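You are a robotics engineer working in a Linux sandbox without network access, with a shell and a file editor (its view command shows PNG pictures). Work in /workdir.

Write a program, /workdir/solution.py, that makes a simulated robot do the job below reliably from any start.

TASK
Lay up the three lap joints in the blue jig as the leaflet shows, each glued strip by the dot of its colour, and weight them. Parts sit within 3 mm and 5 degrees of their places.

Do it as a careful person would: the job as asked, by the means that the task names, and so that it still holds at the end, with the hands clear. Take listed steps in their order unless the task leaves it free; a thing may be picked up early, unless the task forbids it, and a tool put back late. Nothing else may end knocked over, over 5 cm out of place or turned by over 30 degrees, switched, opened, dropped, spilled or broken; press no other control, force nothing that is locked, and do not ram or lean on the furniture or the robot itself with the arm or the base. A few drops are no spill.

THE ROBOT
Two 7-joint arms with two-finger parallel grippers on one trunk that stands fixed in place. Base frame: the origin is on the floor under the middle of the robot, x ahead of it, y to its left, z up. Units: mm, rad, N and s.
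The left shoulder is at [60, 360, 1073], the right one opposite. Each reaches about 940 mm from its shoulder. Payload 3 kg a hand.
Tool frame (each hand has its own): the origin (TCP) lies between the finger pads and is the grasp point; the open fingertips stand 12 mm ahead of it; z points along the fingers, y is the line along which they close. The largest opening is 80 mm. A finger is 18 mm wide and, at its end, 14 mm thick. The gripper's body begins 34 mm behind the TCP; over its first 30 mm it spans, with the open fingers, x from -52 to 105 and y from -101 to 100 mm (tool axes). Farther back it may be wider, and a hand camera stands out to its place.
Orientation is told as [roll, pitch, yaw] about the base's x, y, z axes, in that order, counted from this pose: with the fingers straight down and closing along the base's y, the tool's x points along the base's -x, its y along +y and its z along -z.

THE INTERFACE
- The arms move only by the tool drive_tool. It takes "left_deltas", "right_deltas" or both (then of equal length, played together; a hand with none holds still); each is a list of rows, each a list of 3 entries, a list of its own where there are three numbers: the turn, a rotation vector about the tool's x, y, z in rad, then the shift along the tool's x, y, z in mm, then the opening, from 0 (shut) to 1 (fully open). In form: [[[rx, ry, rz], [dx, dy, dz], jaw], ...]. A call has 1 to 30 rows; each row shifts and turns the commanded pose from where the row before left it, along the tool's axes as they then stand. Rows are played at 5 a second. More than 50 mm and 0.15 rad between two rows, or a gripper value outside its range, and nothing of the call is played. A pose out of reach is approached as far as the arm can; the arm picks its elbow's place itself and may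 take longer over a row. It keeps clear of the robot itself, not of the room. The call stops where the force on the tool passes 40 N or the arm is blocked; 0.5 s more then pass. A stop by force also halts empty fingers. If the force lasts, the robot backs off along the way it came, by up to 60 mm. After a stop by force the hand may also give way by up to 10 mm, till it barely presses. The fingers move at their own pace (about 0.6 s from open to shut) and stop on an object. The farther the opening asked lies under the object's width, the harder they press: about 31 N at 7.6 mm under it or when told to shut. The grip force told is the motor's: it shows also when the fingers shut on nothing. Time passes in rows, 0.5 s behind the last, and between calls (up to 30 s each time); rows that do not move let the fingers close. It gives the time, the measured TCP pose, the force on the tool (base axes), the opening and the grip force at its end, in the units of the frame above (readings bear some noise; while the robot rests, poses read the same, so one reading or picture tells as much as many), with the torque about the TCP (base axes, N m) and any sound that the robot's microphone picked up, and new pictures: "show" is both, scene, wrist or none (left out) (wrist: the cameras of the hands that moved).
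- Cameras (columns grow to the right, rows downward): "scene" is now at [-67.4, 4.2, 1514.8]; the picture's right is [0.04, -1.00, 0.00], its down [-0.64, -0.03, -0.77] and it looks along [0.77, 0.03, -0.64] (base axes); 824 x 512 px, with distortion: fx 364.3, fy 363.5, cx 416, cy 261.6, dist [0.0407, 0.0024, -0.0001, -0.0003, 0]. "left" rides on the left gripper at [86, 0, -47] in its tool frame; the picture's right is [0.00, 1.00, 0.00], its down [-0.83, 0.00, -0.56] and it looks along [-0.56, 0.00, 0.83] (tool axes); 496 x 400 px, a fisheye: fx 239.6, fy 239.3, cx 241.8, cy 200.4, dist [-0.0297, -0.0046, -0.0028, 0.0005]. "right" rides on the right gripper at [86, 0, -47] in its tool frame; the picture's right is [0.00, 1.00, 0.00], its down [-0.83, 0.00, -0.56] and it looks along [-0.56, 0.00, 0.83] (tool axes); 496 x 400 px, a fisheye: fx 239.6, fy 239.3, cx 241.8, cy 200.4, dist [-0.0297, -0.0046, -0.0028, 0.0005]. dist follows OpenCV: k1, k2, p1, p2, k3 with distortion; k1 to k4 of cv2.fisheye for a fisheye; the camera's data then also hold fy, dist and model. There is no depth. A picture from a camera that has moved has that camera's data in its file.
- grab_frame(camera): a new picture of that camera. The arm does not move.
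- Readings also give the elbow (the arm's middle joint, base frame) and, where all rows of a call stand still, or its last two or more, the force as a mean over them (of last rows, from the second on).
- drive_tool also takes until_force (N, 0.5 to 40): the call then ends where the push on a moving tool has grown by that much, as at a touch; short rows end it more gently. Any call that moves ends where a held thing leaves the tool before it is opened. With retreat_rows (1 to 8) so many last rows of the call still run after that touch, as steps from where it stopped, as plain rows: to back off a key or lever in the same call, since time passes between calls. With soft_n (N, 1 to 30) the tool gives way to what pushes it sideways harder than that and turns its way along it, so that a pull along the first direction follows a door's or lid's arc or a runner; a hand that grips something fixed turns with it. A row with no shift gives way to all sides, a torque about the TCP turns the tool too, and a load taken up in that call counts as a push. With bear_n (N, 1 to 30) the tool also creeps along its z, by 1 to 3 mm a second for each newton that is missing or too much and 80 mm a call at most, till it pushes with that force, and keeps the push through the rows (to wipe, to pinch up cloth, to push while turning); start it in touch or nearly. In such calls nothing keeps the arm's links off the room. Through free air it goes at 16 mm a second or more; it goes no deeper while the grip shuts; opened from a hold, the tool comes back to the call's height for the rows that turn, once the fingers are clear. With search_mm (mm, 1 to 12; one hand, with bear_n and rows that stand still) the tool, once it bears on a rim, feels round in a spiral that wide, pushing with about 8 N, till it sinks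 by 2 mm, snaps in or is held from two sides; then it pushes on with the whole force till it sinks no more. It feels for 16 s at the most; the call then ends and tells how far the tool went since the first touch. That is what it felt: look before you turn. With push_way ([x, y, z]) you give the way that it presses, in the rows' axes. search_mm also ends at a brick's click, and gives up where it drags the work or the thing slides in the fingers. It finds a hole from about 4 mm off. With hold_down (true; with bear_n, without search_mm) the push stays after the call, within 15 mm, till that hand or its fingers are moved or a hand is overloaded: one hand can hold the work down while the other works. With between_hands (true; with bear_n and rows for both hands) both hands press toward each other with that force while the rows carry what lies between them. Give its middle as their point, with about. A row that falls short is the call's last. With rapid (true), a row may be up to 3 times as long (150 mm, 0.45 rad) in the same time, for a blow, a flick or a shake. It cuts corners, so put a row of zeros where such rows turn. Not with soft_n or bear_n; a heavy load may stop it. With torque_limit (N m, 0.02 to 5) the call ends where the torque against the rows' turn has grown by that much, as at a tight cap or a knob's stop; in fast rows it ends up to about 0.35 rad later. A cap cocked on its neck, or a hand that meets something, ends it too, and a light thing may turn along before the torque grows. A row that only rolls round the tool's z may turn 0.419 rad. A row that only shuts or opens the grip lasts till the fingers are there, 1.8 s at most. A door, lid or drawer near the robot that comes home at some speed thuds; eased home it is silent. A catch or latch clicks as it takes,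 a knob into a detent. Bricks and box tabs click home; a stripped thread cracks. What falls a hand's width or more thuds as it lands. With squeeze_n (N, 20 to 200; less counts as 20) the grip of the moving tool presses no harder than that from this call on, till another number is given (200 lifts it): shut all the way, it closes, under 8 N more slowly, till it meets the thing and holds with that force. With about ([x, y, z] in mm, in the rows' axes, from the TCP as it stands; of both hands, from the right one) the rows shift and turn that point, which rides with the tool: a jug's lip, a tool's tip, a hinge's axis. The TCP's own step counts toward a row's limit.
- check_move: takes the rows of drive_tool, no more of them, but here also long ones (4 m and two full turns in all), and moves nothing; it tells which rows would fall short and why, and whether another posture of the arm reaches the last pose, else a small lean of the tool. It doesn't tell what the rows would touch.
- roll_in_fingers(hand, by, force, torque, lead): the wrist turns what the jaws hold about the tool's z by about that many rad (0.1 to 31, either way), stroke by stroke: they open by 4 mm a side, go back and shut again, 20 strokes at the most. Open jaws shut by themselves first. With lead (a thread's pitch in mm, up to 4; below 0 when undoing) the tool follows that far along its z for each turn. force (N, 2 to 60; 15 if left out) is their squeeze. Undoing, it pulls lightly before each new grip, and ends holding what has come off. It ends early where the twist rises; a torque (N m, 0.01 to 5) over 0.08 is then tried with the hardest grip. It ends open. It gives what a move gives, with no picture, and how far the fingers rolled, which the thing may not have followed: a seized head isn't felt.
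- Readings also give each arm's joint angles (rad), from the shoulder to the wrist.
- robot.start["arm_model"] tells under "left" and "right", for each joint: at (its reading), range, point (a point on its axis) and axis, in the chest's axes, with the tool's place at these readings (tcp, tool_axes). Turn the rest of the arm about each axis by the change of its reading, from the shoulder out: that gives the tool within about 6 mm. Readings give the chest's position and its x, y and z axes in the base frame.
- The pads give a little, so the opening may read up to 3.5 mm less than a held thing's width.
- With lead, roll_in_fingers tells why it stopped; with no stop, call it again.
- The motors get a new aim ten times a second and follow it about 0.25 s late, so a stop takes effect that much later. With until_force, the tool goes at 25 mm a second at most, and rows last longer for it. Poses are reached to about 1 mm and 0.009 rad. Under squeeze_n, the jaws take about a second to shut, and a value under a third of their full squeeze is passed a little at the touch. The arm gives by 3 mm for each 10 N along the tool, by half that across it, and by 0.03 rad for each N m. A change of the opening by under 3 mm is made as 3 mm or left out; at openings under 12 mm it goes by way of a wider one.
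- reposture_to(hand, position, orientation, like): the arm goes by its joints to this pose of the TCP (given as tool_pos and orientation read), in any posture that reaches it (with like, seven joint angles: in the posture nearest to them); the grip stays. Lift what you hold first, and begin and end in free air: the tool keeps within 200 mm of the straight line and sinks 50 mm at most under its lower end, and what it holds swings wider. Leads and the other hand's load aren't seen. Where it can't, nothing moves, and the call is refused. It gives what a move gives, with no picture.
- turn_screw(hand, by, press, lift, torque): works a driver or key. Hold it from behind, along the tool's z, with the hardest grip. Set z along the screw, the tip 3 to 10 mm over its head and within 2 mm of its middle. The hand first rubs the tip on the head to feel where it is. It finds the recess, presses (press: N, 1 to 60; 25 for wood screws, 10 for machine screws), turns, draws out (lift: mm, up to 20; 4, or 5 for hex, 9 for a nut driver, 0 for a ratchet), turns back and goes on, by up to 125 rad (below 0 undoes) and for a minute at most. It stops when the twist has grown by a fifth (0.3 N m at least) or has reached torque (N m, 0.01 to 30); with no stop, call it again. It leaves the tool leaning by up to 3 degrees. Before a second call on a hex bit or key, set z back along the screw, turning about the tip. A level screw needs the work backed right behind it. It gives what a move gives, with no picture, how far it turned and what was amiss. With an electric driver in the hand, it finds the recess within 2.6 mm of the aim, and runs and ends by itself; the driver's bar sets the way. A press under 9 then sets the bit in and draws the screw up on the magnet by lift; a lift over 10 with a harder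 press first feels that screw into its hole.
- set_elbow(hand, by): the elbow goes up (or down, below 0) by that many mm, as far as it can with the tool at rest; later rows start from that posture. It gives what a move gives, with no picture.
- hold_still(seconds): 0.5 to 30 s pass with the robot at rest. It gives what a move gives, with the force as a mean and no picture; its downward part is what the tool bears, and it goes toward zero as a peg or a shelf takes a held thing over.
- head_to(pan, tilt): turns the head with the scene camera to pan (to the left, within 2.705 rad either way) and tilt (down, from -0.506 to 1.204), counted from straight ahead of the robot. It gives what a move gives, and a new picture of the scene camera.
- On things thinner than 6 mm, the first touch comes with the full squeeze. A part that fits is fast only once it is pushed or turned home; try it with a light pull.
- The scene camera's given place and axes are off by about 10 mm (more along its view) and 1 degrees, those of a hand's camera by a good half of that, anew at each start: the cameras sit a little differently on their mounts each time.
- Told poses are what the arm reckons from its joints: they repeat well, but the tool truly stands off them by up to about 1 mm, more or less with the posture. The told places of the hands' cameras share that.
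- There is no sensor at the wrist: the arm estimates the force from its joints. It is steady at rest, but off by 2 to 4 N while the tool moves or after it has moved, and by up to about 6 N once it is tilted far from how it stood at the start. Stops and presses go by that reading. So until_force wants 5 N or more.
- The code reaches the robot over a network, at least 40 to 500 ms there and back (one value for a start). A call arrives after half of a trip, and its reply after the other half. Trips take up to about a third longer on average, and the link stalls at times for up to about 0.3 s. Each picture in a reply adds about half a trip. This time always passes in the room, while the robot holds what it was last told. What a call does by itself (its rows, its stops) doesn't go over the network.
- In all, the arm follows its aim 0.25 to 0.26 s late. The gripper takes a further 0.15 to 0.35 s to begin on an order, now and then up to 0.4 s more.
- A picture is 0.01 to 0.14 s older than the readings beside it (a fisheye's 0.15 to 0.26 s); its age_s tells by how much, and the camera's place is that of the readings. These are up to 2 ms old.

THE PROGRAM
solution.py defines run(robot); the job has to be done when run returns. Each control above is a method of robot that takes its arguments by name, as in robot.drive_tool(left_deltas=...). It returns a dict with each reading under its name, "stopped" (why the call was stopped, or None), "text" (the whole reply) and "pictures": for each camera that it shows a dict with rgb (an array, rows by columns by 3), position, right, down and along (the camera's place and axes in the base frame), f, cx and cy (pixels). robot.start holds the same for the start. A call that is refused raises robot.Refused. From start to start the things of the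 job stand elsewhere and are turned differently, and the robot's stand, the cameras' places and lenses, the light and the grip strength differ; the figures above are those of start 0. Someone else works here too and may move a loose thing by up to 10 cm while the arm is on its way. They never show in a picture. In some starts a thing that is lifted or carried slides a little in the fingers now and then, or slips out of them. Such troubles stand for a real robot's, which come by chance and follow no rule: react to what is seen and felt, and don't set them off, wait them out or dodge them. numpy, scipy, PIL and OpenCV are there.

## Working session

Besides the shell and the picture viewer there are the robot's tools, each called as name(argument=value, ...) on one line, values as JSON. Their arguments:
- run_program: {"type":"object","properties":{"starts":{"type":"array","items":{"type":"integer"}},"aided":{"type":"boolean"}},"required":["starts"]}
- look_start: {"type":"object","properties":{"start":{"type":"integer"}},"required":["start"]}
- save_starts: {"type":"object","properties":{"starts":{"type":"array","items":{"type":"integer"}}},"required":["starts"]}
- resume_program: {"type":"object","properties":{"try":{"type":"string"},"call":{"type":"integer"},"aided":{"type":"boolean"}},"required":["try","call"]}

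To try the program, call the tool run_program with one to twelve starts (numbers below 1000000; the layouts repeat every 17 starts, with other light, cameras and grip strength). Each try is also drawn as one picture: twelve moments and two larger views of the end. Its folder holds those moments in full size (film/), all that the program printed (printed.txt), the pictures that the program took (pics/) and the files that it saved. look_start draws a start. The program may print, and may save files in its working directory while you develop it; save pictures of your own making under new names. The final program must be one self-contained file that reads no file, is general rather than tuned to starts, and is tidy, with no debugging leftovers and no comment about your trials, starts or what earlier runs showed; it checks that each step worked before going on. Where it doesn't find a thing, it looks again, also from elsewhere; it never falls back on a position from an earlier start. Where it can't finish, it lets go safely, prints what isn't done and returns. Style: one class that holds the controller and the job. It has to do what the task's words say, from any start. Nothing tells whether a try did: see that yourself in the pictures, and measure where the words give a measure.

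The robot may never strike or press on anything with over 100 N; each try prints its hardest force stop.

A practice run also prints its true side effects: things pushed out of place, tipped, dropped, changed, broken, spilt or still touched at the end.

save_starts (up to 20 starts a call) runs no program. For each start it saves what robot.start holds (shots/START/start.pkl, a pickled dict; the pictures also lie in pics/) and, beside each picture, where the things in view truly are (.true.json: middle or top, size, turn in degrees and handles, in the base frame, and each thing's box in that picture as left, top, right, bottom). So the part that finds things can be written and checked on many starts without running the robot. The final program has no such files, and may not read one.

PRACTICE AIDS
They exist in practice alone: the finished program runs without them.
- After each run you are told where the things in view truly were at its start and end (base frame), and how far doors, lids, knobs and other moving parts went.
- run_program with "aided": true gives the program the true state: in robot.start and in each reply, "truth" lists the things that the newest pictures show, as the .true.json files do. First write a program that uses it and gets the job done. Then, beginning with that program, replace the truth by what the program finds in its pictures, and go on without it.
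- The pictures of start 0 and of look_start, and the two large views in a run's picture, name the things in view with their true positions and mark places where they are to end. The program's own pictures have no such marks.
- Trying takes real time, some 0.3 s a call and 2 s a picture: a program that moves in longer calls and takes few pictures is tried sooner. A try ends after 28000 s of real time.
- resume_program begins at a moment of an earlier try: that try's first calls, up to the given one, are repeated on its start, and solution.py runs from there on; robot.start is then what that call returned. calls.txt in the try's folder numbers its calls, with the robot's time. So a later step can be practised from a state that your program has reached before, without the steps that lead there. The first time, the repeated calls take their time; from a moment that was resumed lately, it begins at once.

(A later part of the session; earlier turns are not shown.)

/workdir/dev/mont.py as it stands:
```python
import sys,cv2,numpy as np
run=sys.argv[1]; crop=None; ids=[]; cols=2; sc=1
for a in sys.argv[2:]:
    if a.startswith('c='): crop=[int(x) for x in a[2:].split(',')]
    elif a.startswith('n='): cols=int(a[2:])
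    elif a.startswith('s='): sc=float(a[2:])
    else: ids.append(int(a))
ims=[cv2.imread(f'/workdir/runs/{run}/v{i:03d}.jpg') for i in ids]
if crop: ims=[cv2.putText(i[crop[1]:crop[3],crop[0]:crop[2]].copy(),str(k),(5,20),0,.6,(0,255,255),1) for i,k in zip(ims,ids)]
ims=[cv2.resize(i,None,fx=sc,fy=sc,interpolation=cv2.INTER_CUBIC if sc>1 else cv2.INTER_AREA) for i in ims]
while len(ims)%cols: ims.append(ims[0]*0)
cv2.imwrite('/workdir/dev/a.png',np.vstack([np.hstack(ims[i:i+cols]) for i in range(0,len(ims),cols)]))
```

```bash
cd /workdir && awk '/LAY glued green/{c=1} c' runs/012_start27/log.txt | cut -c1-200 | head -34; echo; awk '/LAY glued orange/{c=1} /LAY glued silver/{c=0} c' runs/012_start20/log.txt | cut -c1-170 | tail -22; awk '/LAY guide/{c=1} /LAY weight/{c=0} c' runs/012_start20/log.txt | cut -c1-200 | head -20; grep -n "left the tool" -B2 -A3 runs/012_start27/calls.txt | cut -c1-250 | head -20; ls runs/012_start27/v0[12]*.jpg | tr '\n' ' '
```

```text
== LAY glued green strip
  TAKE left cost 5.1 grip [26.00 0.00 4.94 | 0.0 -5.0 180.0] spins 0 0 part [770.81 422.23 846.96 | 0.0 0.0 85.8]
   t80.0 l [674.50 313.40 979.60 | -0.4 -17.0 17.2] miss [ 0.7 -0.2  0.2 -7.   3.   0. ] F [1.3, -0.1, -0.1] w 80.1 sp 238  
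   t84.8 l [773.20 448.70 929.80 | -0.1 -5.0 -94.3] miss [ 0.5  0.5  0.2 -2.   0.3 -2.6] F [-0.4, -0.4, 0.5] w 33.9 sp 81  
    v13 fit strip [770.86 421.14 846.78 | 0.0 0.1 85.8] d [-0.09 -0.14 -0.18 | 0.0 0.1 -0.0] sup 1.00 [1. 1. 1. 1. 1.]
   t88.7 l [773.10 446.40 874.10 | 0.0 -4.9 -94.1] miss [0.4 0.2 0.5 0.  1.3 1.4] F [-0.2, -0.1, 1.6] w 33.9 sp 85  
    v14 fit strip [770.79 419.98 846.70 | 0.0 0.3 85.8] d [-0.16 -0.02 -0.08 | 0.0 0.3 -0.0] sup 0.99 [1.  1.  1.  1.  0.9]
   t90.9 l [773.40 445.30 862.80 | 0.0 -4.9 -94.1] miss [0.7 0.1 0.2 0.  1.3 1.4] F [0.6, 1.0, 1.7] w 33.9 sp 85  
   t92.8 l [771.40 446.40 851.70 | 0.0 -4.9 -94.1] miss [-0.3  0.2  0.1  0.   1.3  1.4] F [0.7, -1.2, 1.7] w 33.9 sp 87  
   t94.0 l [771.40 446.40 851.80 | 0.0 -4.9 -94.1] miss [-0.3  0.2  0.2  0.   1.3  1.4] F [0.8, -1.0, 1.6] w 24.1 sp 87  
   t96.1 l [771.40 446.60 892.10 | 0.0 -4.9 -94.1] miss [-0.3  0.4  0.5  0.   1.3  1.4] F [1.1, -0.7, -0.5] w 24.1 sp 87  
  taken
   t100.3 l [809.90 120.40 929.30 | 0.0 -5.2 -90.0] miss [0. 0. 0. 0. 0. 0.] F [0.7, -0.1, 1.5] w 0.0 sp 23 NOT THERE stopped in row 16 (left hand): the held thing left the tool; the commanded pose is
   t101.0 l [809.80 120.30 929.30 | 0.0 -5.3 -89.9] miss [0. 0. 0. 0. 0. 0.] F [1.4, -0.1, 1.4] w 0.0 sp 23 NOT THERE stopped in row 1 (left hand): the held thing left the tool; the commanded pose is 
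   t104.7 l [763.60 129.40 999.50 | 0.0 5.8 0.1] miss [0.5 0.2 0.1 0.  1.  2. ] F [2.2, 1.4, 0.9] w 79.5 sp 32  
   t107.7 l [723.60 94.50 979.40 | -0.1 -17.3 17.2] miss [-0.3  0.7 -0.  -2.  -2.   0. ] F [1.2, -0.2, 2.9] w 79.5 sp 131  
  detect [809.9 120.4] 6.3s
      strip green False [704.15 307.76 846.28 | 0.0 0.0 -94.1] sup 1.00 10.0
      strip orange False [762.44 303.14 846.08 | 0.0 0.0 -94.1] sup 0.99 10.0
      strip silver True [819.82 298.25 847.86 | 0.0 0.0 86.0] sup 0.94 10.0
   t118.4 l [751.50 421.10 999.30 | 0.0 5.7 -0.2] miss [ 0.7 -1.1 -0.1  0.  -1.  -3. ] F [1.0, -0.3, 2.6] w 79.5 sp 77  
   t122.2 l [684.60 395.50 979.40 | 0.0 -17.3 17.0] miss [-0.2 -0.1 -0.   0.  -2.  -3. ] F [-0.7, 0.1, 1.8] w 79.5 sp 231  
  detect [770.81 422.23] 6.0s
      strip silver False [828.31 417.67 847.21 | 0.0 0.0 -93.9] sup 1.00 10.0
      strip silver True [819.05 297.82 848.54 | 0.0 0.0 86.3] sup 1.00 10.0
      strip orange True [712.89 426.01 847.10 | 0.0 0.0 86.0] sup 1.00 10.0
      strip green False [704.37 305.88 847.20 | 0.0 0.0 -93.9] sup 1.00 10.0
      strip orange False [762.17 301.79 847.10 | 0.0 0.0 -93.9] sup 0.97 10.0
   t132.3 l [768.00 142.30 999.40 | 0.2 5.7 -40.2] miss [ 0.9  0.5 -0.   3.  -1.  -2. ] F [-1.0, 0.5, 1.2] w 79.5 sp 33  
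   t135.3 l [726.70 156.30 979.50 | -0.2 -17.4 -22.9] miss [-0.3  0.9  0.1 -4.  -4.   0. ] F [1.5, -0.5, 0.5] w 79.5 sp 162  
  detect [809.9 120.4] 6.6s
      strip orange False [761.87 302.75 846.62 | 0.0 0.0 -94.0] sup 1.00 10.0
      strip silver True [820.10 299.02 846.75 | 0.0 0.0 86.3] sup 1.00 10.0
      strip green False [797.08 109.06 846.88 | 0.0 0.0 82.3] sup 0.80 10.0

   t137.4 l [710.20 -90.20 930.20 | 0.0 -5.1 -90.3] miss [-0.3 -1.1  1.1  0.  -1.7 -6.1] F [-1.6, 1.9, -0.5] w 24.5 sp 24  
    v22 fit strip [709.75 -107.78 925.36 | 0.2 -0.2 89.9] d [0.16 0.42 -0.10 | 0.2 -0.3 -0.3] sup 0.45 [0.4 0.6 0.4 0.5 0.4]
    v22 fit strip [710.80 -114.63 922.83 | -0.2 -9.3 90.3] d [1.51 -0.61 1.13 | -0.2 -0.3 0.1] sup 0.92 [0.9 0.9 1.  1.  0.8]
   !!slid v22 [-6.69 -0.61 -2.64 | -0.2 -9.4 0.1]
    v22 fit close jig [710.33 -150.53 853.85 | -0.0 0.0 -89.9] d [-0.41 -0.19 0.01 | -0.0 0.0 0.1] sup 0.95 29
   t141.6 l [709.90 -81.00 877.30 | -0.1 -14.9 -89.9] miss [-0.6 -0.9  1.2 -2.  -6.9  0.9] F [-1.2, -0.3, 0.9] w 23.8 sp 50  
    v23 fit strip [710.31 -106.15 874.59 | -0.1 0.2 89.9] d [0.22 0.23 0.09 | 0.0 -0.2 -0.2] sup 0.90 [1.  0.5 1.  1.  1. ]
    v23 fit close jig [710.51 -150.50 854.02 | -0.0 0.1 -89.9] d [-0.02 0.19 0.17 | -0.0 0.1 -0.0] sup 0.90 23
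   t143.7 l [709.80 -82.00 873.20 | -0.1 -14.8 -89.9] miss [-0.7 -0.9  1.1 -2.  -4.9  0.9] F [-1.6, 0.4, 0.3] w 23.8 sp 49  
    v24 fit strip [710.35 -107.33 870.40 | -0.1 0.4 90.1] d [0.24 0.09 0.10 | -0.0 0.1 -0.0] sup 0.98 [1.  0.9 1.  1.  1. ]
    v24 fit close jig [710.55 -150.57 853.72 | -0.0 0.1 -89.9] d [0.06 0.03 -0.30 | -0.0 0.1 0.0] sup 0.90 25
      misfit 0.54 [-0.51 0.11 14.68 | -0.1 0.4 -0.0]
   t147.9 l [710.10 -81.50 858.90 | 0.0 -14.7 -89.9] miss [-0.4 -0.4  3.7  0.  -3.9  0.9] F [-2.8, 1.1, 6.0] w 23.8 sp 49  
    v25 fit strip [710.86 -106.80 856.00 | -0.3 0.0 89.7] d [0.36 -0.10 -0.08 | -0.0 -0.3 -0.4] sup 0.82 [1.  0.2 1.  1.  0.9]
    v25 fit strip [711.12 -107.61 857.41 | -0.4 2.1 90.1] d [1.53 -0.37 0.39 | -0.2 -0.5 -0.0] sup 0.99 [1.  1.  1.  1.  0.9]
   !!slid v25 [-0.46 -0.37 1.33 | -0.2 1.8 -0.0]
      sunk True 0.3 3.1
   t150.8 l [710.10 -81.50 858.90 | -0.1 -14.8 -89.9] miss [-0.4 -0.4  3.7 -2.  -4.9  0.9] F [-0.7, -0.1, 1.3] w 33.8 sp 48  
   t152.7 l [710.20 -81.50 896.30 | -0.1 -14.8 -89.9] miss [-0.3 -0.4  1.1 -2.  -4.9  0.9] F [-0.5, 0.2, -1.2] w 33.8 sp 49  
    v26 fit close jig [710.38 -150.69 853.73 | -0.1 0.0 -89.9] d [0.13 -0.17 0.01 | -0.1 0.0 -0.0] sup 0.88 32
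    v26 fit strip [710.06 -107.86 855.14 | 0.1 0.1 89.3] d [-0.92 0.24 -0.60 | 0.1 0.1 -0.8] sup 0.94 [1.  1.  1.  1.  0.7]
      lies 1.3
== LAY guide bar
  TAKE right cost 1.5 grip [0.00 0.00 -2.00 | 0.0 -0.0 0.0] spins 0 0 part [669.42 -449.43 856.17 | 0.0 0.0 77.9]
   t427.4 l [660.00 -187.70 930.30 | 0.1 -9.7 -90.0] miss [-1.9 -1.   0.6  2.  -3.2 -1.6] F [-2.0, 0.8, 0.7] w 34.0 sp 16  
   t432.9 l [429.80 480.70 1127.70 | -0.4 -0.1 -0.4] miss [-0.2  0.7 -2.3 -7.  -2.  -7. ] F [0.1, -1.0, -0.8] w 79.7 sp 320  
   t433.9 r [429.00 -480.50 1130.50 | 0.0 0.2 -0.3] miss [-1.  -0.5  0.5  0.   4.  -5. ] F [1.6, 0.2, -1.4] w 80.1 sp 319  
   t437.8 r [668.20 -450.20 928.40 | 0.0 -0.2 77.8] miss [-1.2 -0.8  0.1  0.  -4.  -0.9] F [0.1, 0.8, -0.1] w 35.4 sp 189  
    v79 fit bar [668.85 -449.47 856.83 | -0.0 -0.0 77.8] d [-0.16 -0.44 0.66 | -0.0 -0.0 -0.1] sup 0.81 [0.9 1.  0.  1.  1.  0.9 0.8 0.9 0.9]
   t441.7 r [668.30 -449.60 876.60 | 0.0 -0.2 77.6] miss [-2.1 -1.2  0.3  0.  -3.  -4.9] F [-0.3, 0.7, -0.1] w 35.4 sp 192  
    v80 fit bar [668.84 -449.41 857.20 | -0.0 -0.0 77.8] d [0.06 0.02 0.37 | -0.0 -0.0 0.0] sup 0.76 [0.8 0.9 0.1 1.  1.  0.8 0.8 0.6 0.8]
   t443.9 r [669.50 -449.50 866.50 | 0.0 -0.2 77.6] miss [-1.9 -1.1  0.2  0.  -3.  -4.9] F [-0.3, 0.6, -0.2] w 35.4 sp 191  
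   t445.9 r [668.70 -449.20 855.90 | 0.0 -0.2 77.6] miss [-1.7 -0.8  0.6  0.  -3.  -4.9] F [-0.5, 0.2, -0.3] w 35.4 sp 192  
   t447.4 r [668.70 -449.20 855.80 | 0.0 -0.2 77.6] miss [-1.7 -0.8  0.5  0.  -3.  -4.9] F [-0.5, 0.5, -0.1] w 25.8 sp 192  
   t449.5 r [668.50 -448.90 895.70 | -0.1 -0.2 77.6] miss [0. 0. 0. 0. 0. 0.] F [-0.7, -0.5, -0.7] w 0.0 sp 192 NOT THERE stopped in row 7 (right hand): the held thing left the tool; the commanded pos
  taken
   t450.5 r [668.10 -449.00 928.70 | 0.0 -0.2 77.6] miss [-0.4 -0.1 -0.5  2.   0.   0. ] F [0.4, -0.8, -1.0] w 0.0 sp 189  
   t454.4 r [649.00 -449.10 999.50 | 0.2 5.7 -0.2] miss [ 0.5 -0.2  0.   3.  -1.  -4. ] F [0.2, -0.3, -0.1] w 79.9 sp 172  
   t457.6 r [582.80 -475.80 979.40 | 0.1 -17.4 17.1] miss [ 0.3 -0.3 -0.1  2.  -4.  -2. ] F [-0.2, 1.8, 0.1] w 79.9 sp 313  
  detect [ 668.5 -448.9] 6.1s
      weight None False [794.42 -476.36 905.72 | 0.0 0.0 0.0] sup 0.97 30.0
      weight None False [781.90 -530.28 906.11 | 0.0 0.0 0.0] sup 0.95 30.0
runs/012_start27/v010.jpg runs/012_start27/v011.jpg runs/012_start27/v012.jpg runs/012_start27/v013.jpg runs/012_start27/v014.jpg runs/012_start27/v015.jpg runs/012_start27/v016.jpg runs/012_start27/v017.jpg runs/012_start27/v018.jpg runs/012_start27/v019.jpg runs/012_start27/v020.jpg runs/012_start27/v021.jpg runs/012_start27/v022.jpg runs/012_start27/v023.jpg runs/012_start27/v024.jpg runs/012_start27/v025.jpg runs/012_start27/v026.jpg runs/012_start27/v027.jpg runs/012_start27/v028.jpg runs/012_start27/v029.jpg 
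```

```bash
cd /workdir && python - <<'EOF'
import cv2,numpy as np
ims=[cv2.imread(f'/workdir/runs/{r}/v{i:03d}.jpg') for r,i in (('012_start27',15),('012_start27',16),('012_start20',22),('012_start20',39))]
ims=[cv2.resize(i,None,fx=.8,fy=.8,interpolation=cv2.INTER_AREA) for i in ims]
cv2.imwrite('/workdir/dev/a.png',np.vstack([np.hstack(ims[:2]),np.hstack(ims[2:])]))
EOF
```

```text
(no output)
```

View /workdir/dev/a.png

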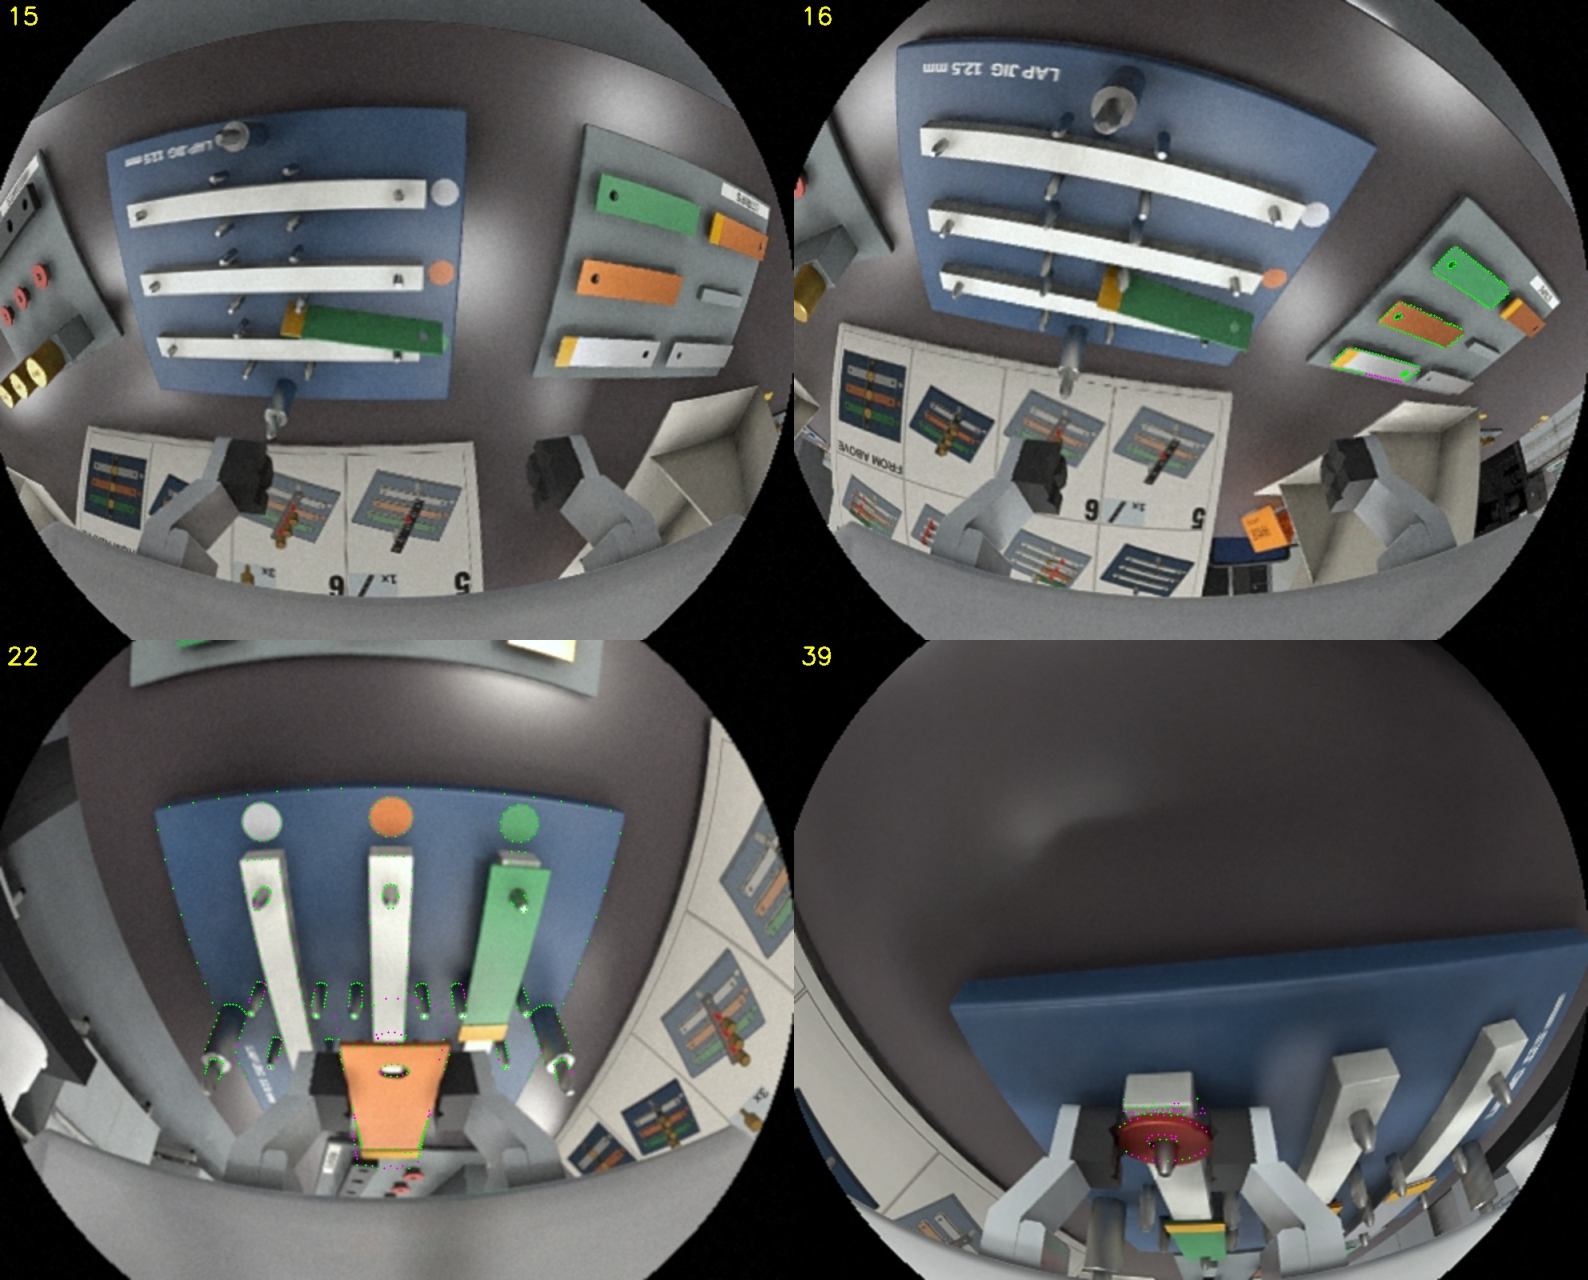

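```bash
cd /workdir && awk '/LAY disc of the green/{c=1} /LAY disc of the orange/{c=0} c' runs/012_start20/log.txt | cut -c1-170 | grep -v "close jig" | tail -24; grep -h "w [0-9]" runs/012_start2[0127]/log.txt | awk '{for(i=1;i<=NF;i++) if($i=="w") print $(i+1)}' | sort -n | uniq -c | awk '$2<31{printf "%s:%s ",$2,$1}'; python dev/mont.py 012_start20 37 38 39 40 41 42 c=330,450,650,720 n=3 s=1.5
```

```text
    v36 fit disc [760.36 -231.03 926.59 | 0.3 -0.3 83.9] d [0.32 0.16 0.96 | 0.1 -0.1 0.0] sup 0.96 [1.  0.9]
   t217.3 r [760.80 -231.70 878.60 | -0.3 0.3 83.9] miss [ 0.1 -0.3  1.   3.7 -3.7 -4.6] F [-0.5, -0.3, 1.3] w 22.6 sp 96  
    v37 fit disc [760.62 -231.38 875.65 | -0.2 0.2 83.9] d [0.31 0.13 0.92 | 0.1 -0.0 0.0] sup 1.00 [1. 1.]
   t219.3 r [760.00 -230.80 875.50 | -0.3 0.3 83.9] miss [ 0.3 -0.4  0.9  3.7 -3.7 -4.6] F [0.0, -0.6, 1.1] w 22.6 sp 96  
    v38 fit disc [759.90 -230.47 872.34 | -0.2 0.2 83.9] d [0.31 0.15 0.91 | 0.1 -0.0 0.0] sup 0.95 [1.  0.9]
      misfit 0.18 [0.04 0.19 14.69 | -0.2 0.2 -0.2]
   t223.6 r [760.50 -230.50 860.70 | -0.5 0.2 83.9] miss [ 0.8 -0.1  3.2  0.7 -5.7 -4.6] F [0.4, -0.5, 5.0] w 22.6 sp 96  
    v39 fit disc [760.98 -230.53 856.75 | -0.5 0.1 83.9] d [0.00 -0.35 0.11 | -0.0 -0.1 -0.0] sup 0.32 [0.3 0.3]
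    v39 fit disc [760.99 -226.98 845.00 | -0.8 27.5 83.7] d [0.37 0.11 0.56 | -0.3 4.4 0.0] sup 0.49 [0.6 0.4]
   !!load not seen v39 holding True
      sunk False -0.9 -0.9
   t226.6 r [759.90 -230.30 875.30 | -0.3 0.3 83.9] miss [ 0.2  0.1  1.4  3.7 -3.7 -3.6] F [0.2, 1.1, -0.3] w 22.6 sp 96  
    v40 fit disc [759.95 -230.00 871.81 | -0.2 0.2 83.9] d [0.30 -0.10 0.98 | 0.1 -0.1 0.0] sup 1.00 [1. 1.]
      misfit 2.03 [2.03 0.19 14.01 | -0.2 0.2 -0.1]
   t228.6 r [760.00 -232.30 874.80 | -0.3 0.3 83.9] miss [ 0.3  0.1  0.9  3.7 -3.7 -3.6] F [-0.1, 1.7, -0.3] w 22.6 sp 96  
    v41 fit disc [760.03 -231.94 871.92 | -0.2 0.2 83.9] d [0.35 0.02 1.08 | 0.1 -0.1 0.0] sup 0.94 [1.  0.9]
      misfit 0.08 [-0.00 -0.07 14.12 | -0.2 0.2 -0.1]
   t232.9 r [760.00 -230.20 860.60 | -0.5 0.2 83.9] miss [ 0.3  2.2  3.4 -0.3 -4.7 -3.6] F [-0.6, 4.5, 4.4] w 22.6 sp 97  
    v42 fit disc [760.14 -229.92 857.42 | -0.5 0.2 83.9] d [0.27 0.02 0.89 | 0.1 0.0 0.0] sup 0.90 [0.9 0.9]
      sunk True -0.4 -0.4
   t235.7 r [760.00 -230.20 860.50 | -0.3 0.3 83.9] miss [ 0.3  2.2  3.3  3.7 -2.7 -4.6] F [0.6, 1.2, 0.2] w 32.6 sp 96  
   t237.7 r [759.70 -233.50 897.90 | -0.3 0.2 83.8] miss [-0.  -1.1  0.7  3.7 -4.7 -5.6] F [0.5, 1.4, -0.3] w 32.6 sp 96  
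    v43 fit disc [759.96 -230.21 857.45 | -0.0 0.4 84.1] d [0.25 0.01 -0.12 | -0.0 0.4 0.0] sup 0.89 [1.  0.8]
      lies 0.3
0.0:4 22.4:12 22.5:6 22.6:20 22.8:2 22.9:6 23.0:12 23.6:6 23.8:36 24.0:24 24.1:20 24.2:13 24.5:13 25.7:6 25.8:8 26.0:8 28.2:6 28.4:14 28.7:18 28.8:18 
```

View /workdir/dev/a.png

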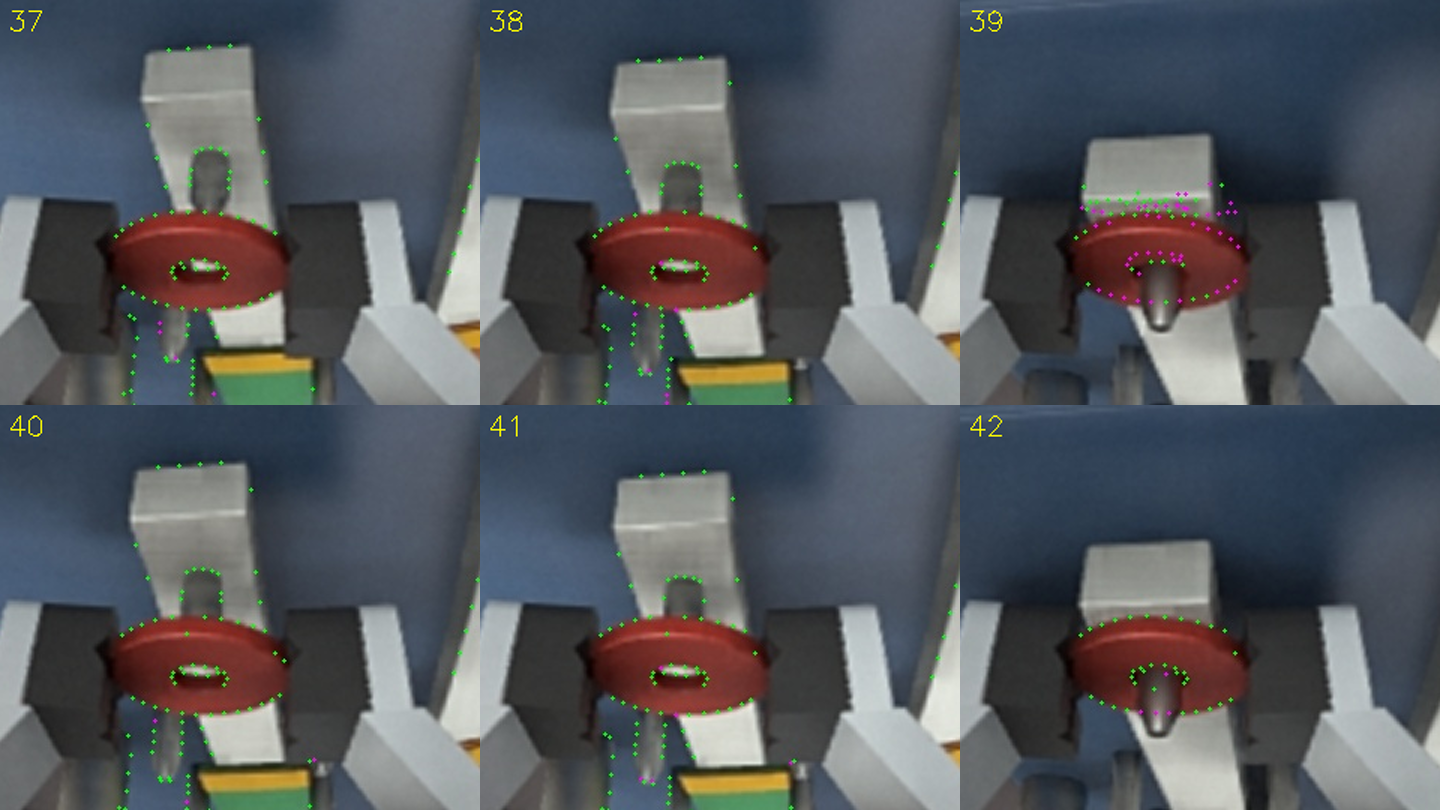

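```bash
cd /workdir && ls && wc -l src/*.py && cat src/00_head.py src/10_init.py src/20_body.py
```

```text
dev
pics
runs
shots
solution.py
src
start0
  130 src/00_head.py
   17 src/10_init.py
  116 src/20_body.py
  263 src/30_vision.py
  107 src/35_jig.py
   91 src/40_find.py
  109 src/50_plan.py
  254 src/60_job.py
    4 src/90_run.py
 1091 total
"""Lay up three lap joints in the blue bonding jig and weight them.

The leaflet's order: glued strips on the pins by their dots, spacer discs on the far pins, plain
strips over disc and glue, the guide bar on its posts, and a weight through each hole of the bar.

Poses are 4 x 4 matrices in the base frame (mm, rad). A part's origin is the middle of its top face;
a strip's x points to its hole. The jig's origin is the middle of its rails' tops, and its x runs
along the rails, away from the dots.
"""
import itertools
from types import SimpleNamespace as Record

import cv2
import numpy as np
from scipy.ndimage import gaussian_filter1d, maximum_filter
from scipy.spatial.transform import Rotation

# The jig.
RAILS = (50.0, 0.0, -50.0)
RAIL_HEIGHT, PLATE_DROP = 24.0, 9.5
PIN_X, PIN_HEIGHT, DOT_X = 81.25, 11.5, -108.2
GUIDE_X, GUIDE_Y, GUIDE_HEIGHT = 22.0, 16.1, 10.1
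POST_Y, POST_SHOULDER, POST_HEIGHT = 88.0, 26.0, 44.0

# The parts: half length, half width, height, holes as (x, radius), and how far below the top the
# fingertips should and must reach.
SHAPES = {
    "strip": Record(a=50.0, b=12.5, height=2.0, round=False, holes=[(37.5, 3.5)], grip_depth=7.8, least_depth=3.4),
    "disc": Record(a=12.0, b=12.0, height=2.5, round=True, holes=[(0.0, 3.7)], grip_depth=8.0, least_depth=4.0),
    "bar": Record(a=100.0, b=13.0, height=10.0, round=False, grip_depth=14.0, least_depth=8.0,
                  holes=[(-88.0, 5.6), (-50.0, 6.6), (0.0, 6.6), (50.0, 6.6), (88.0, 5.6)]),
    "weight": Record(a=14.5, b=14.5, height=66.0, round=True, holes=[], grip_depth=23.0, least_depth=10.0),
}
GLUE_X, GLUE_HEIGHT, CHAMFER = -37.5, 1.3, 1.0
STRIP_COLOURS = ("green", "orange", "silver")
HEAD_HEIGHT, STEM_RADIUS = 30.0, 4.85
BOARD_HEIGHT, STAND_HEIGHT, RACK_HEIGHT = 8.0, 16.0, 46.0
USUAL_BENCH = 830.0
MAP_CORNER, MAP_SIZE, MARGINS = (250, -900), (900, 1800), (2.0, 3.3, 5.0)

# The robot.
SIDE = {"left": 1.0, "right": -1.0}
SHOULDER = {hand: np.array([60.0, 360.0 * side, 1073.0]) for hand, side in SIDE.items()}
ARM_LENGTH, WRIST_OFFSET, WRIST_TO_TCP = 719.4, 88.0, 207.0
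TWIST_MIDDLE, TWIST_RANGE = 0.785, 2.862
AIM_STEPS = np.array([1.0, 1.0, 1.0, *np.radians([0.5, 0.5, 0.5])])
FULL_OPENING, JAW_PLAY, LEAST_SPARE = 80.0, 9.0, 5.0
DOWN = np.diag([-1.0, 1.0, -1.0, 1.0])


def pose(x=0.0, y=0.0, z=0.0, roll=0.0, pitch=0.0, yaw=0.0):
    cr, sr, cp, sp, cy, sy = (f(a) for a in (roll, pitch, yaw) for f in (np.cos, np.sin))
    return np.array([[cy * cp, cy * sp * sr - sy * cr, cy * sp * cr + sy * sr, x],
                     [sy * cp, sy * sp * sr + cy * cr, sy * sp * cr - cy * sr, y],
                     [-sp, cp * sr, cp * cr, z],
                     [0.0, 0.0, 0.0, 1.0]])


def numbers(frame):
    """The six arguments of pose() that give this frame."""
    return np.array([*frame[:3, 3], np.arctan2(frame[2, 1], frame[2, 2]),
                     -np.arcsin(np.clip(frame[2, 0], -1, 1)), np.arctan2(frame[1, 0], frame[0, 0])])


def apply(frame, points):
    return np.asarray(points) @ frame[:3, :3].T + frame[:3, 3]


def inverse(frame):
    return np.linalg.inv(frame)


def raised(frame, by):
    return pose(z=by) @ frame


def unit(vectors):
    return vectors / np.maximum(np.linalg.norm(vectors, axis=-1, keepdims=True), 1e-9)


def wrap(angle):
    return (angle + np.pi) % (2 * np.pi) - np.pi


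def line(start, end, count):
    """Points along a straight edge, each with the edge's direction."""
    start, end = np.array(start, float), np.array(end, float)
    points = start + np.outer((np.arange(count) + 0.5) / count, end - start)
    return np.hstack([points, np.tile(unit(end - start), (count, 1))])


def arc(x, y, z, radius, count, middle=0.0, half=np.pi):
    """Points along a level arc, each with the arc's direction: anticlockwise, unless half is negative."""
    angles = middle + half * ((2 * np.arange(count) + 1) / count - 1)
    c, s, way = np.cos(angles), np.sin(angles), np.sign(half)
    return np.stack([x + radius * c, y + radius * s, z + 0 * c, -way * s, way * c, 0 * c], 1)


def oblong(y, z, a, b, along, across):
    """The two long and the two short edges of a level rectangle, running anticlockwise."""
    return ([line((s * (a - 2), y + s * b, z), (s * (2 - a), y + s * b, z), along) for s in (1, -1)]
            + [line((s * a, y + s * (2 - b), z), (s * a, y + s * (b - 2), z), across) for s in (1, -1)])


def trunk(x, y, radius, top, foot, eye, count):
    """What shows of an upright cylinder's wall from eye: its two sides and the near part of its foot."""
    distance, facing = np.hypot(eye[0] - x, eye[1] - y), np.arctan2(eye[1] - y, eye[0] - x)
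    half = np.arccos(radius / max(distance, 1.2 * radius))
    sides = [(x + radius * np.cos(angle), y + radius * np.sin(angle)) for angle in (facing - half, facing + half)]
    return ([line((*side, top), (*side, foot + 1.5), count) for side in sides]
            + [arc(x, y, foot, radius, int(3 + 0.8 * radius), facing, 0.75 * half)])


def corners(low, high):
    return np.array(list(itertools.product(*zip(low, high))), float)


def gap(one, other):
    """How far apart two frames' origins are, seen from above."""
    return np.linalg.norm(one[:2, 3] - other[:2, 3])


def tilt(frame):
    return np.arccos(np.clip(frame[2, 2], -1, 1))


def levelled(frame):
    return pose(*frame[:3, 3], yaw=numbers(frame)[5])


class LapJointJob:
    """Finds the jig and the parts with the cameras, and lays the parts up one by one."""

    def __init__(self, robot):
        self.robot = robot
        self.reply = robot.start
        self.aim = {hand: self.stance(hand, self.tool_pose(robot.start, hand)) for hand in SIDE}
        self.opening = dict.fromkeys(SIDE, FULL_OPENING)
        self.hand = None
        self.gain = {}
        self.mount = {camera: np.eye(4) for camera in (*SIDE, "scene")}
        self.bench = USUAL_BENCH
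        self.jig = None
        self.seats = []
        self.loose = []
        self.load = None

    # ------------------------------------------------------------------ the arms

    @staticmethod
    def tool_pose(reply, hand):
        return pose(*reply[hand + "_tool_pos"], *reply[hand + "_orientation"]) @ DOWN

    @property
    def tool(self):
        return self.tool_pose(self.reply, self.hand)

    @staticmethod
    def hand_boxes(narrow, wide):
        """The hand as boxes in the tool frame, for openings in that range: pads, fingers, body and camera."""
        n, w = narrow / 2, wide / 2
        boxes = [((-9, n, -6), (9, w + 14, 12)), ((-9, -w - 14, -6), (9, -n, 12)),
                 ((-12, n + 5, -34), (12, w + 24, -6)), ((-12, -w - 24, -34), (12, -n - 5, -6)),
                 ((-20, -102, -95), (20, 102, -34)), ((-24, -102, -95), (24, 102, -48)),
                 ((-52, -17, -82), (-24, 17, -42)), ((72, -15, -85), (98, 15, -45)), ((24, -15, -95), (110, 15, -58))]
        return [(np.array(low, float), np.array(high, float)) for low, high in boxes]

    @staticmethod
    def reach(hand, tool):
        """The reach that the arm has to spare at a pose, and the wrist's twist from the middle of its range."""
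        x, y, z = (SHOULDER[hand] - tool[:3, 3]) @ tool[:3, :3]
        spare = ARM_LENGTH - np.hypot(z + WRIST_TO_TCP, np.hypot(x, y) - WRIST_OFFSET)
        return spare, wrap(np.arctan2(y, x) + SIDE[hand] * TWIST_MIDDLE)

    def stance(self, hand, tool):
        """A tool pose as six numbers, with the yaw counted the way that the wrist can wind."""
        values = numbers(tool @ DOWN)
        x, y = values[:2] - SHOULDER[hand][:2]
        rough = np.arctan2(y, x) + self.reach(hand, tool)[1] - SIDE[hand] * TWIST_MIDDLE
        values[5] = rough + wrap(values[5] - rough)
        return values

    def within_reach(self, hand, stance):
        """The stance, drawn toward the shoulder if the arm is too short for it."""
        stance = np.array(stance, float)
        for _ in range(3):
            lack = max(LEAST_SPARE - 2 - self.reach(hand, pose(*stance) @ DOWN)[0], 0)
            stance[:2] += lack * unit(SHOULDER[hand][:2] - stance[:2])
        return stance

    def drive(self, stances, step=40.0, **options):
        """Move the working hand straight from stance to stance. Tells whether it got there."""
        hand = self.hand
        path = [self.aim[hand]]
        for goal in stances:
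            goal = self.within_reach(hand, goal)
            way = goal - path[-1]
            count = int(max(np.linalg.norm(way[:3]) / step, np.abs(way[3:]).sum() / 0.13)) + 1
            path += [self.within_reach(hand, goal - way * k / count) for k in reversed(range(count))]
        for first in range(0, len(path) - 1, 30):
            some = path[first:first + 31]
            moves = [DOWN @ inverse(pose(*one)) @ pose(*other) @ DOWN for one, other in zip(some, some[1:])]
            rows = [[Rotation.from_matrix(move[:3, :3]).as_rotvec().tolist(), move[:3, 3].tolist(),
                     self.opening[hand] / FULL_OPENING] for move in moves]
            self.reply = self.robot.drive_tool(**{hand + "_deltas": rows}, **options)
            self.aim[hand] = some[-1]
            reached = self.stance(hand, self.tool)
            miss = reached - some[-1]
            if self.reply["stopped"] or np.linalg.norm(miss[:3]) > 8 or np.abs(wrap(miss[3:])).max() > 0.08:
                self.aim[hand] = reached
                return False
        return True

    def nudge(self, tool, **options):
        """Move by what lies between the measured pose and this one, in the whole steps that the arm makes."""
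        way = numbers(tool @ DOWN) - numbers(self.tool @ DOWN)
        way[3:] = wrap(way[3:])
        return self.drive([self.aim[self.hand] + AIM_STEPS * np.rint(way / AIM_STEPS)], **options)

    def rise(self, by, step=15.0):
        return self.drive([self.aim[self.hand] + [0, 0, by, 0, 0, 0]], step)

    def lower(self, by, step=3.0, force=8.0):
        """Go straight down, but only till the hand meets something. Tells whether the way was free."""
        return self.drive([self.aim[self.hand] - [0, 0, by, 0, 0, 0]], step, until_force=force)

    def safe_height(self, stance):
        """The TCP's height at which the hand and its load pass over everything."""
        points = [corners(*box) for box in self.hand_boxes(0, FULL_OPENING / 2)]
        if self.load:
            shape = SHAPES[self.load.kind]
            points.append(apply(self.load.held, corners((-shape.a, -shape.b, -shape.height), (shape.a, shape.b, 0))))
        hang = stance[2] - apply(pose(*stance) @ DOWN, np.vstack(points))[:, 2].min()
        tops = [self.bench + RACK_HEIGHT + HEAD_HEIGHT] + [part.pose[2, 3] for part in self.laid() + self.loose]
        return max(tops) + 10 + hang

    def travel(self, tool, opening=FULL_OPENING):
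        """Go up, and across above everything, to a pose at or above this one. Empty fingers open on the way."""
        up, over = self.aim[self.hand].copy(), self.stance(self.hand, tool)
        height = max(self.safe_height(up), self.safe_height(over))
        up[2], over[2] = max(up[2], height), max(over[2], height)
        if not self.load and opening != self.opening[self.hand]:
            self.drive([up])
            self.opening[self.hand] = opening
        return self.drive([up, over], 25.0 if self.load else 40.0)

    def set_opening(self, opening):
        self.opening[self.hand] = opening
        self.drive([self.aim[self.hand]])

    def look(self):
        self.drive([self.aim[self.hand]], show="wrist")
        return self.make_view(self.reply, self.hand)

    def park(self):
        """Take the working hand back from the bench, out of the other's way."""
        self.travel(pose(430, 480 * SIDE[self.hand], 1130) @ DOWN)

    def use(self, hand):
        if hand != self.hand:
            self.park()
            self.hand = hand
```

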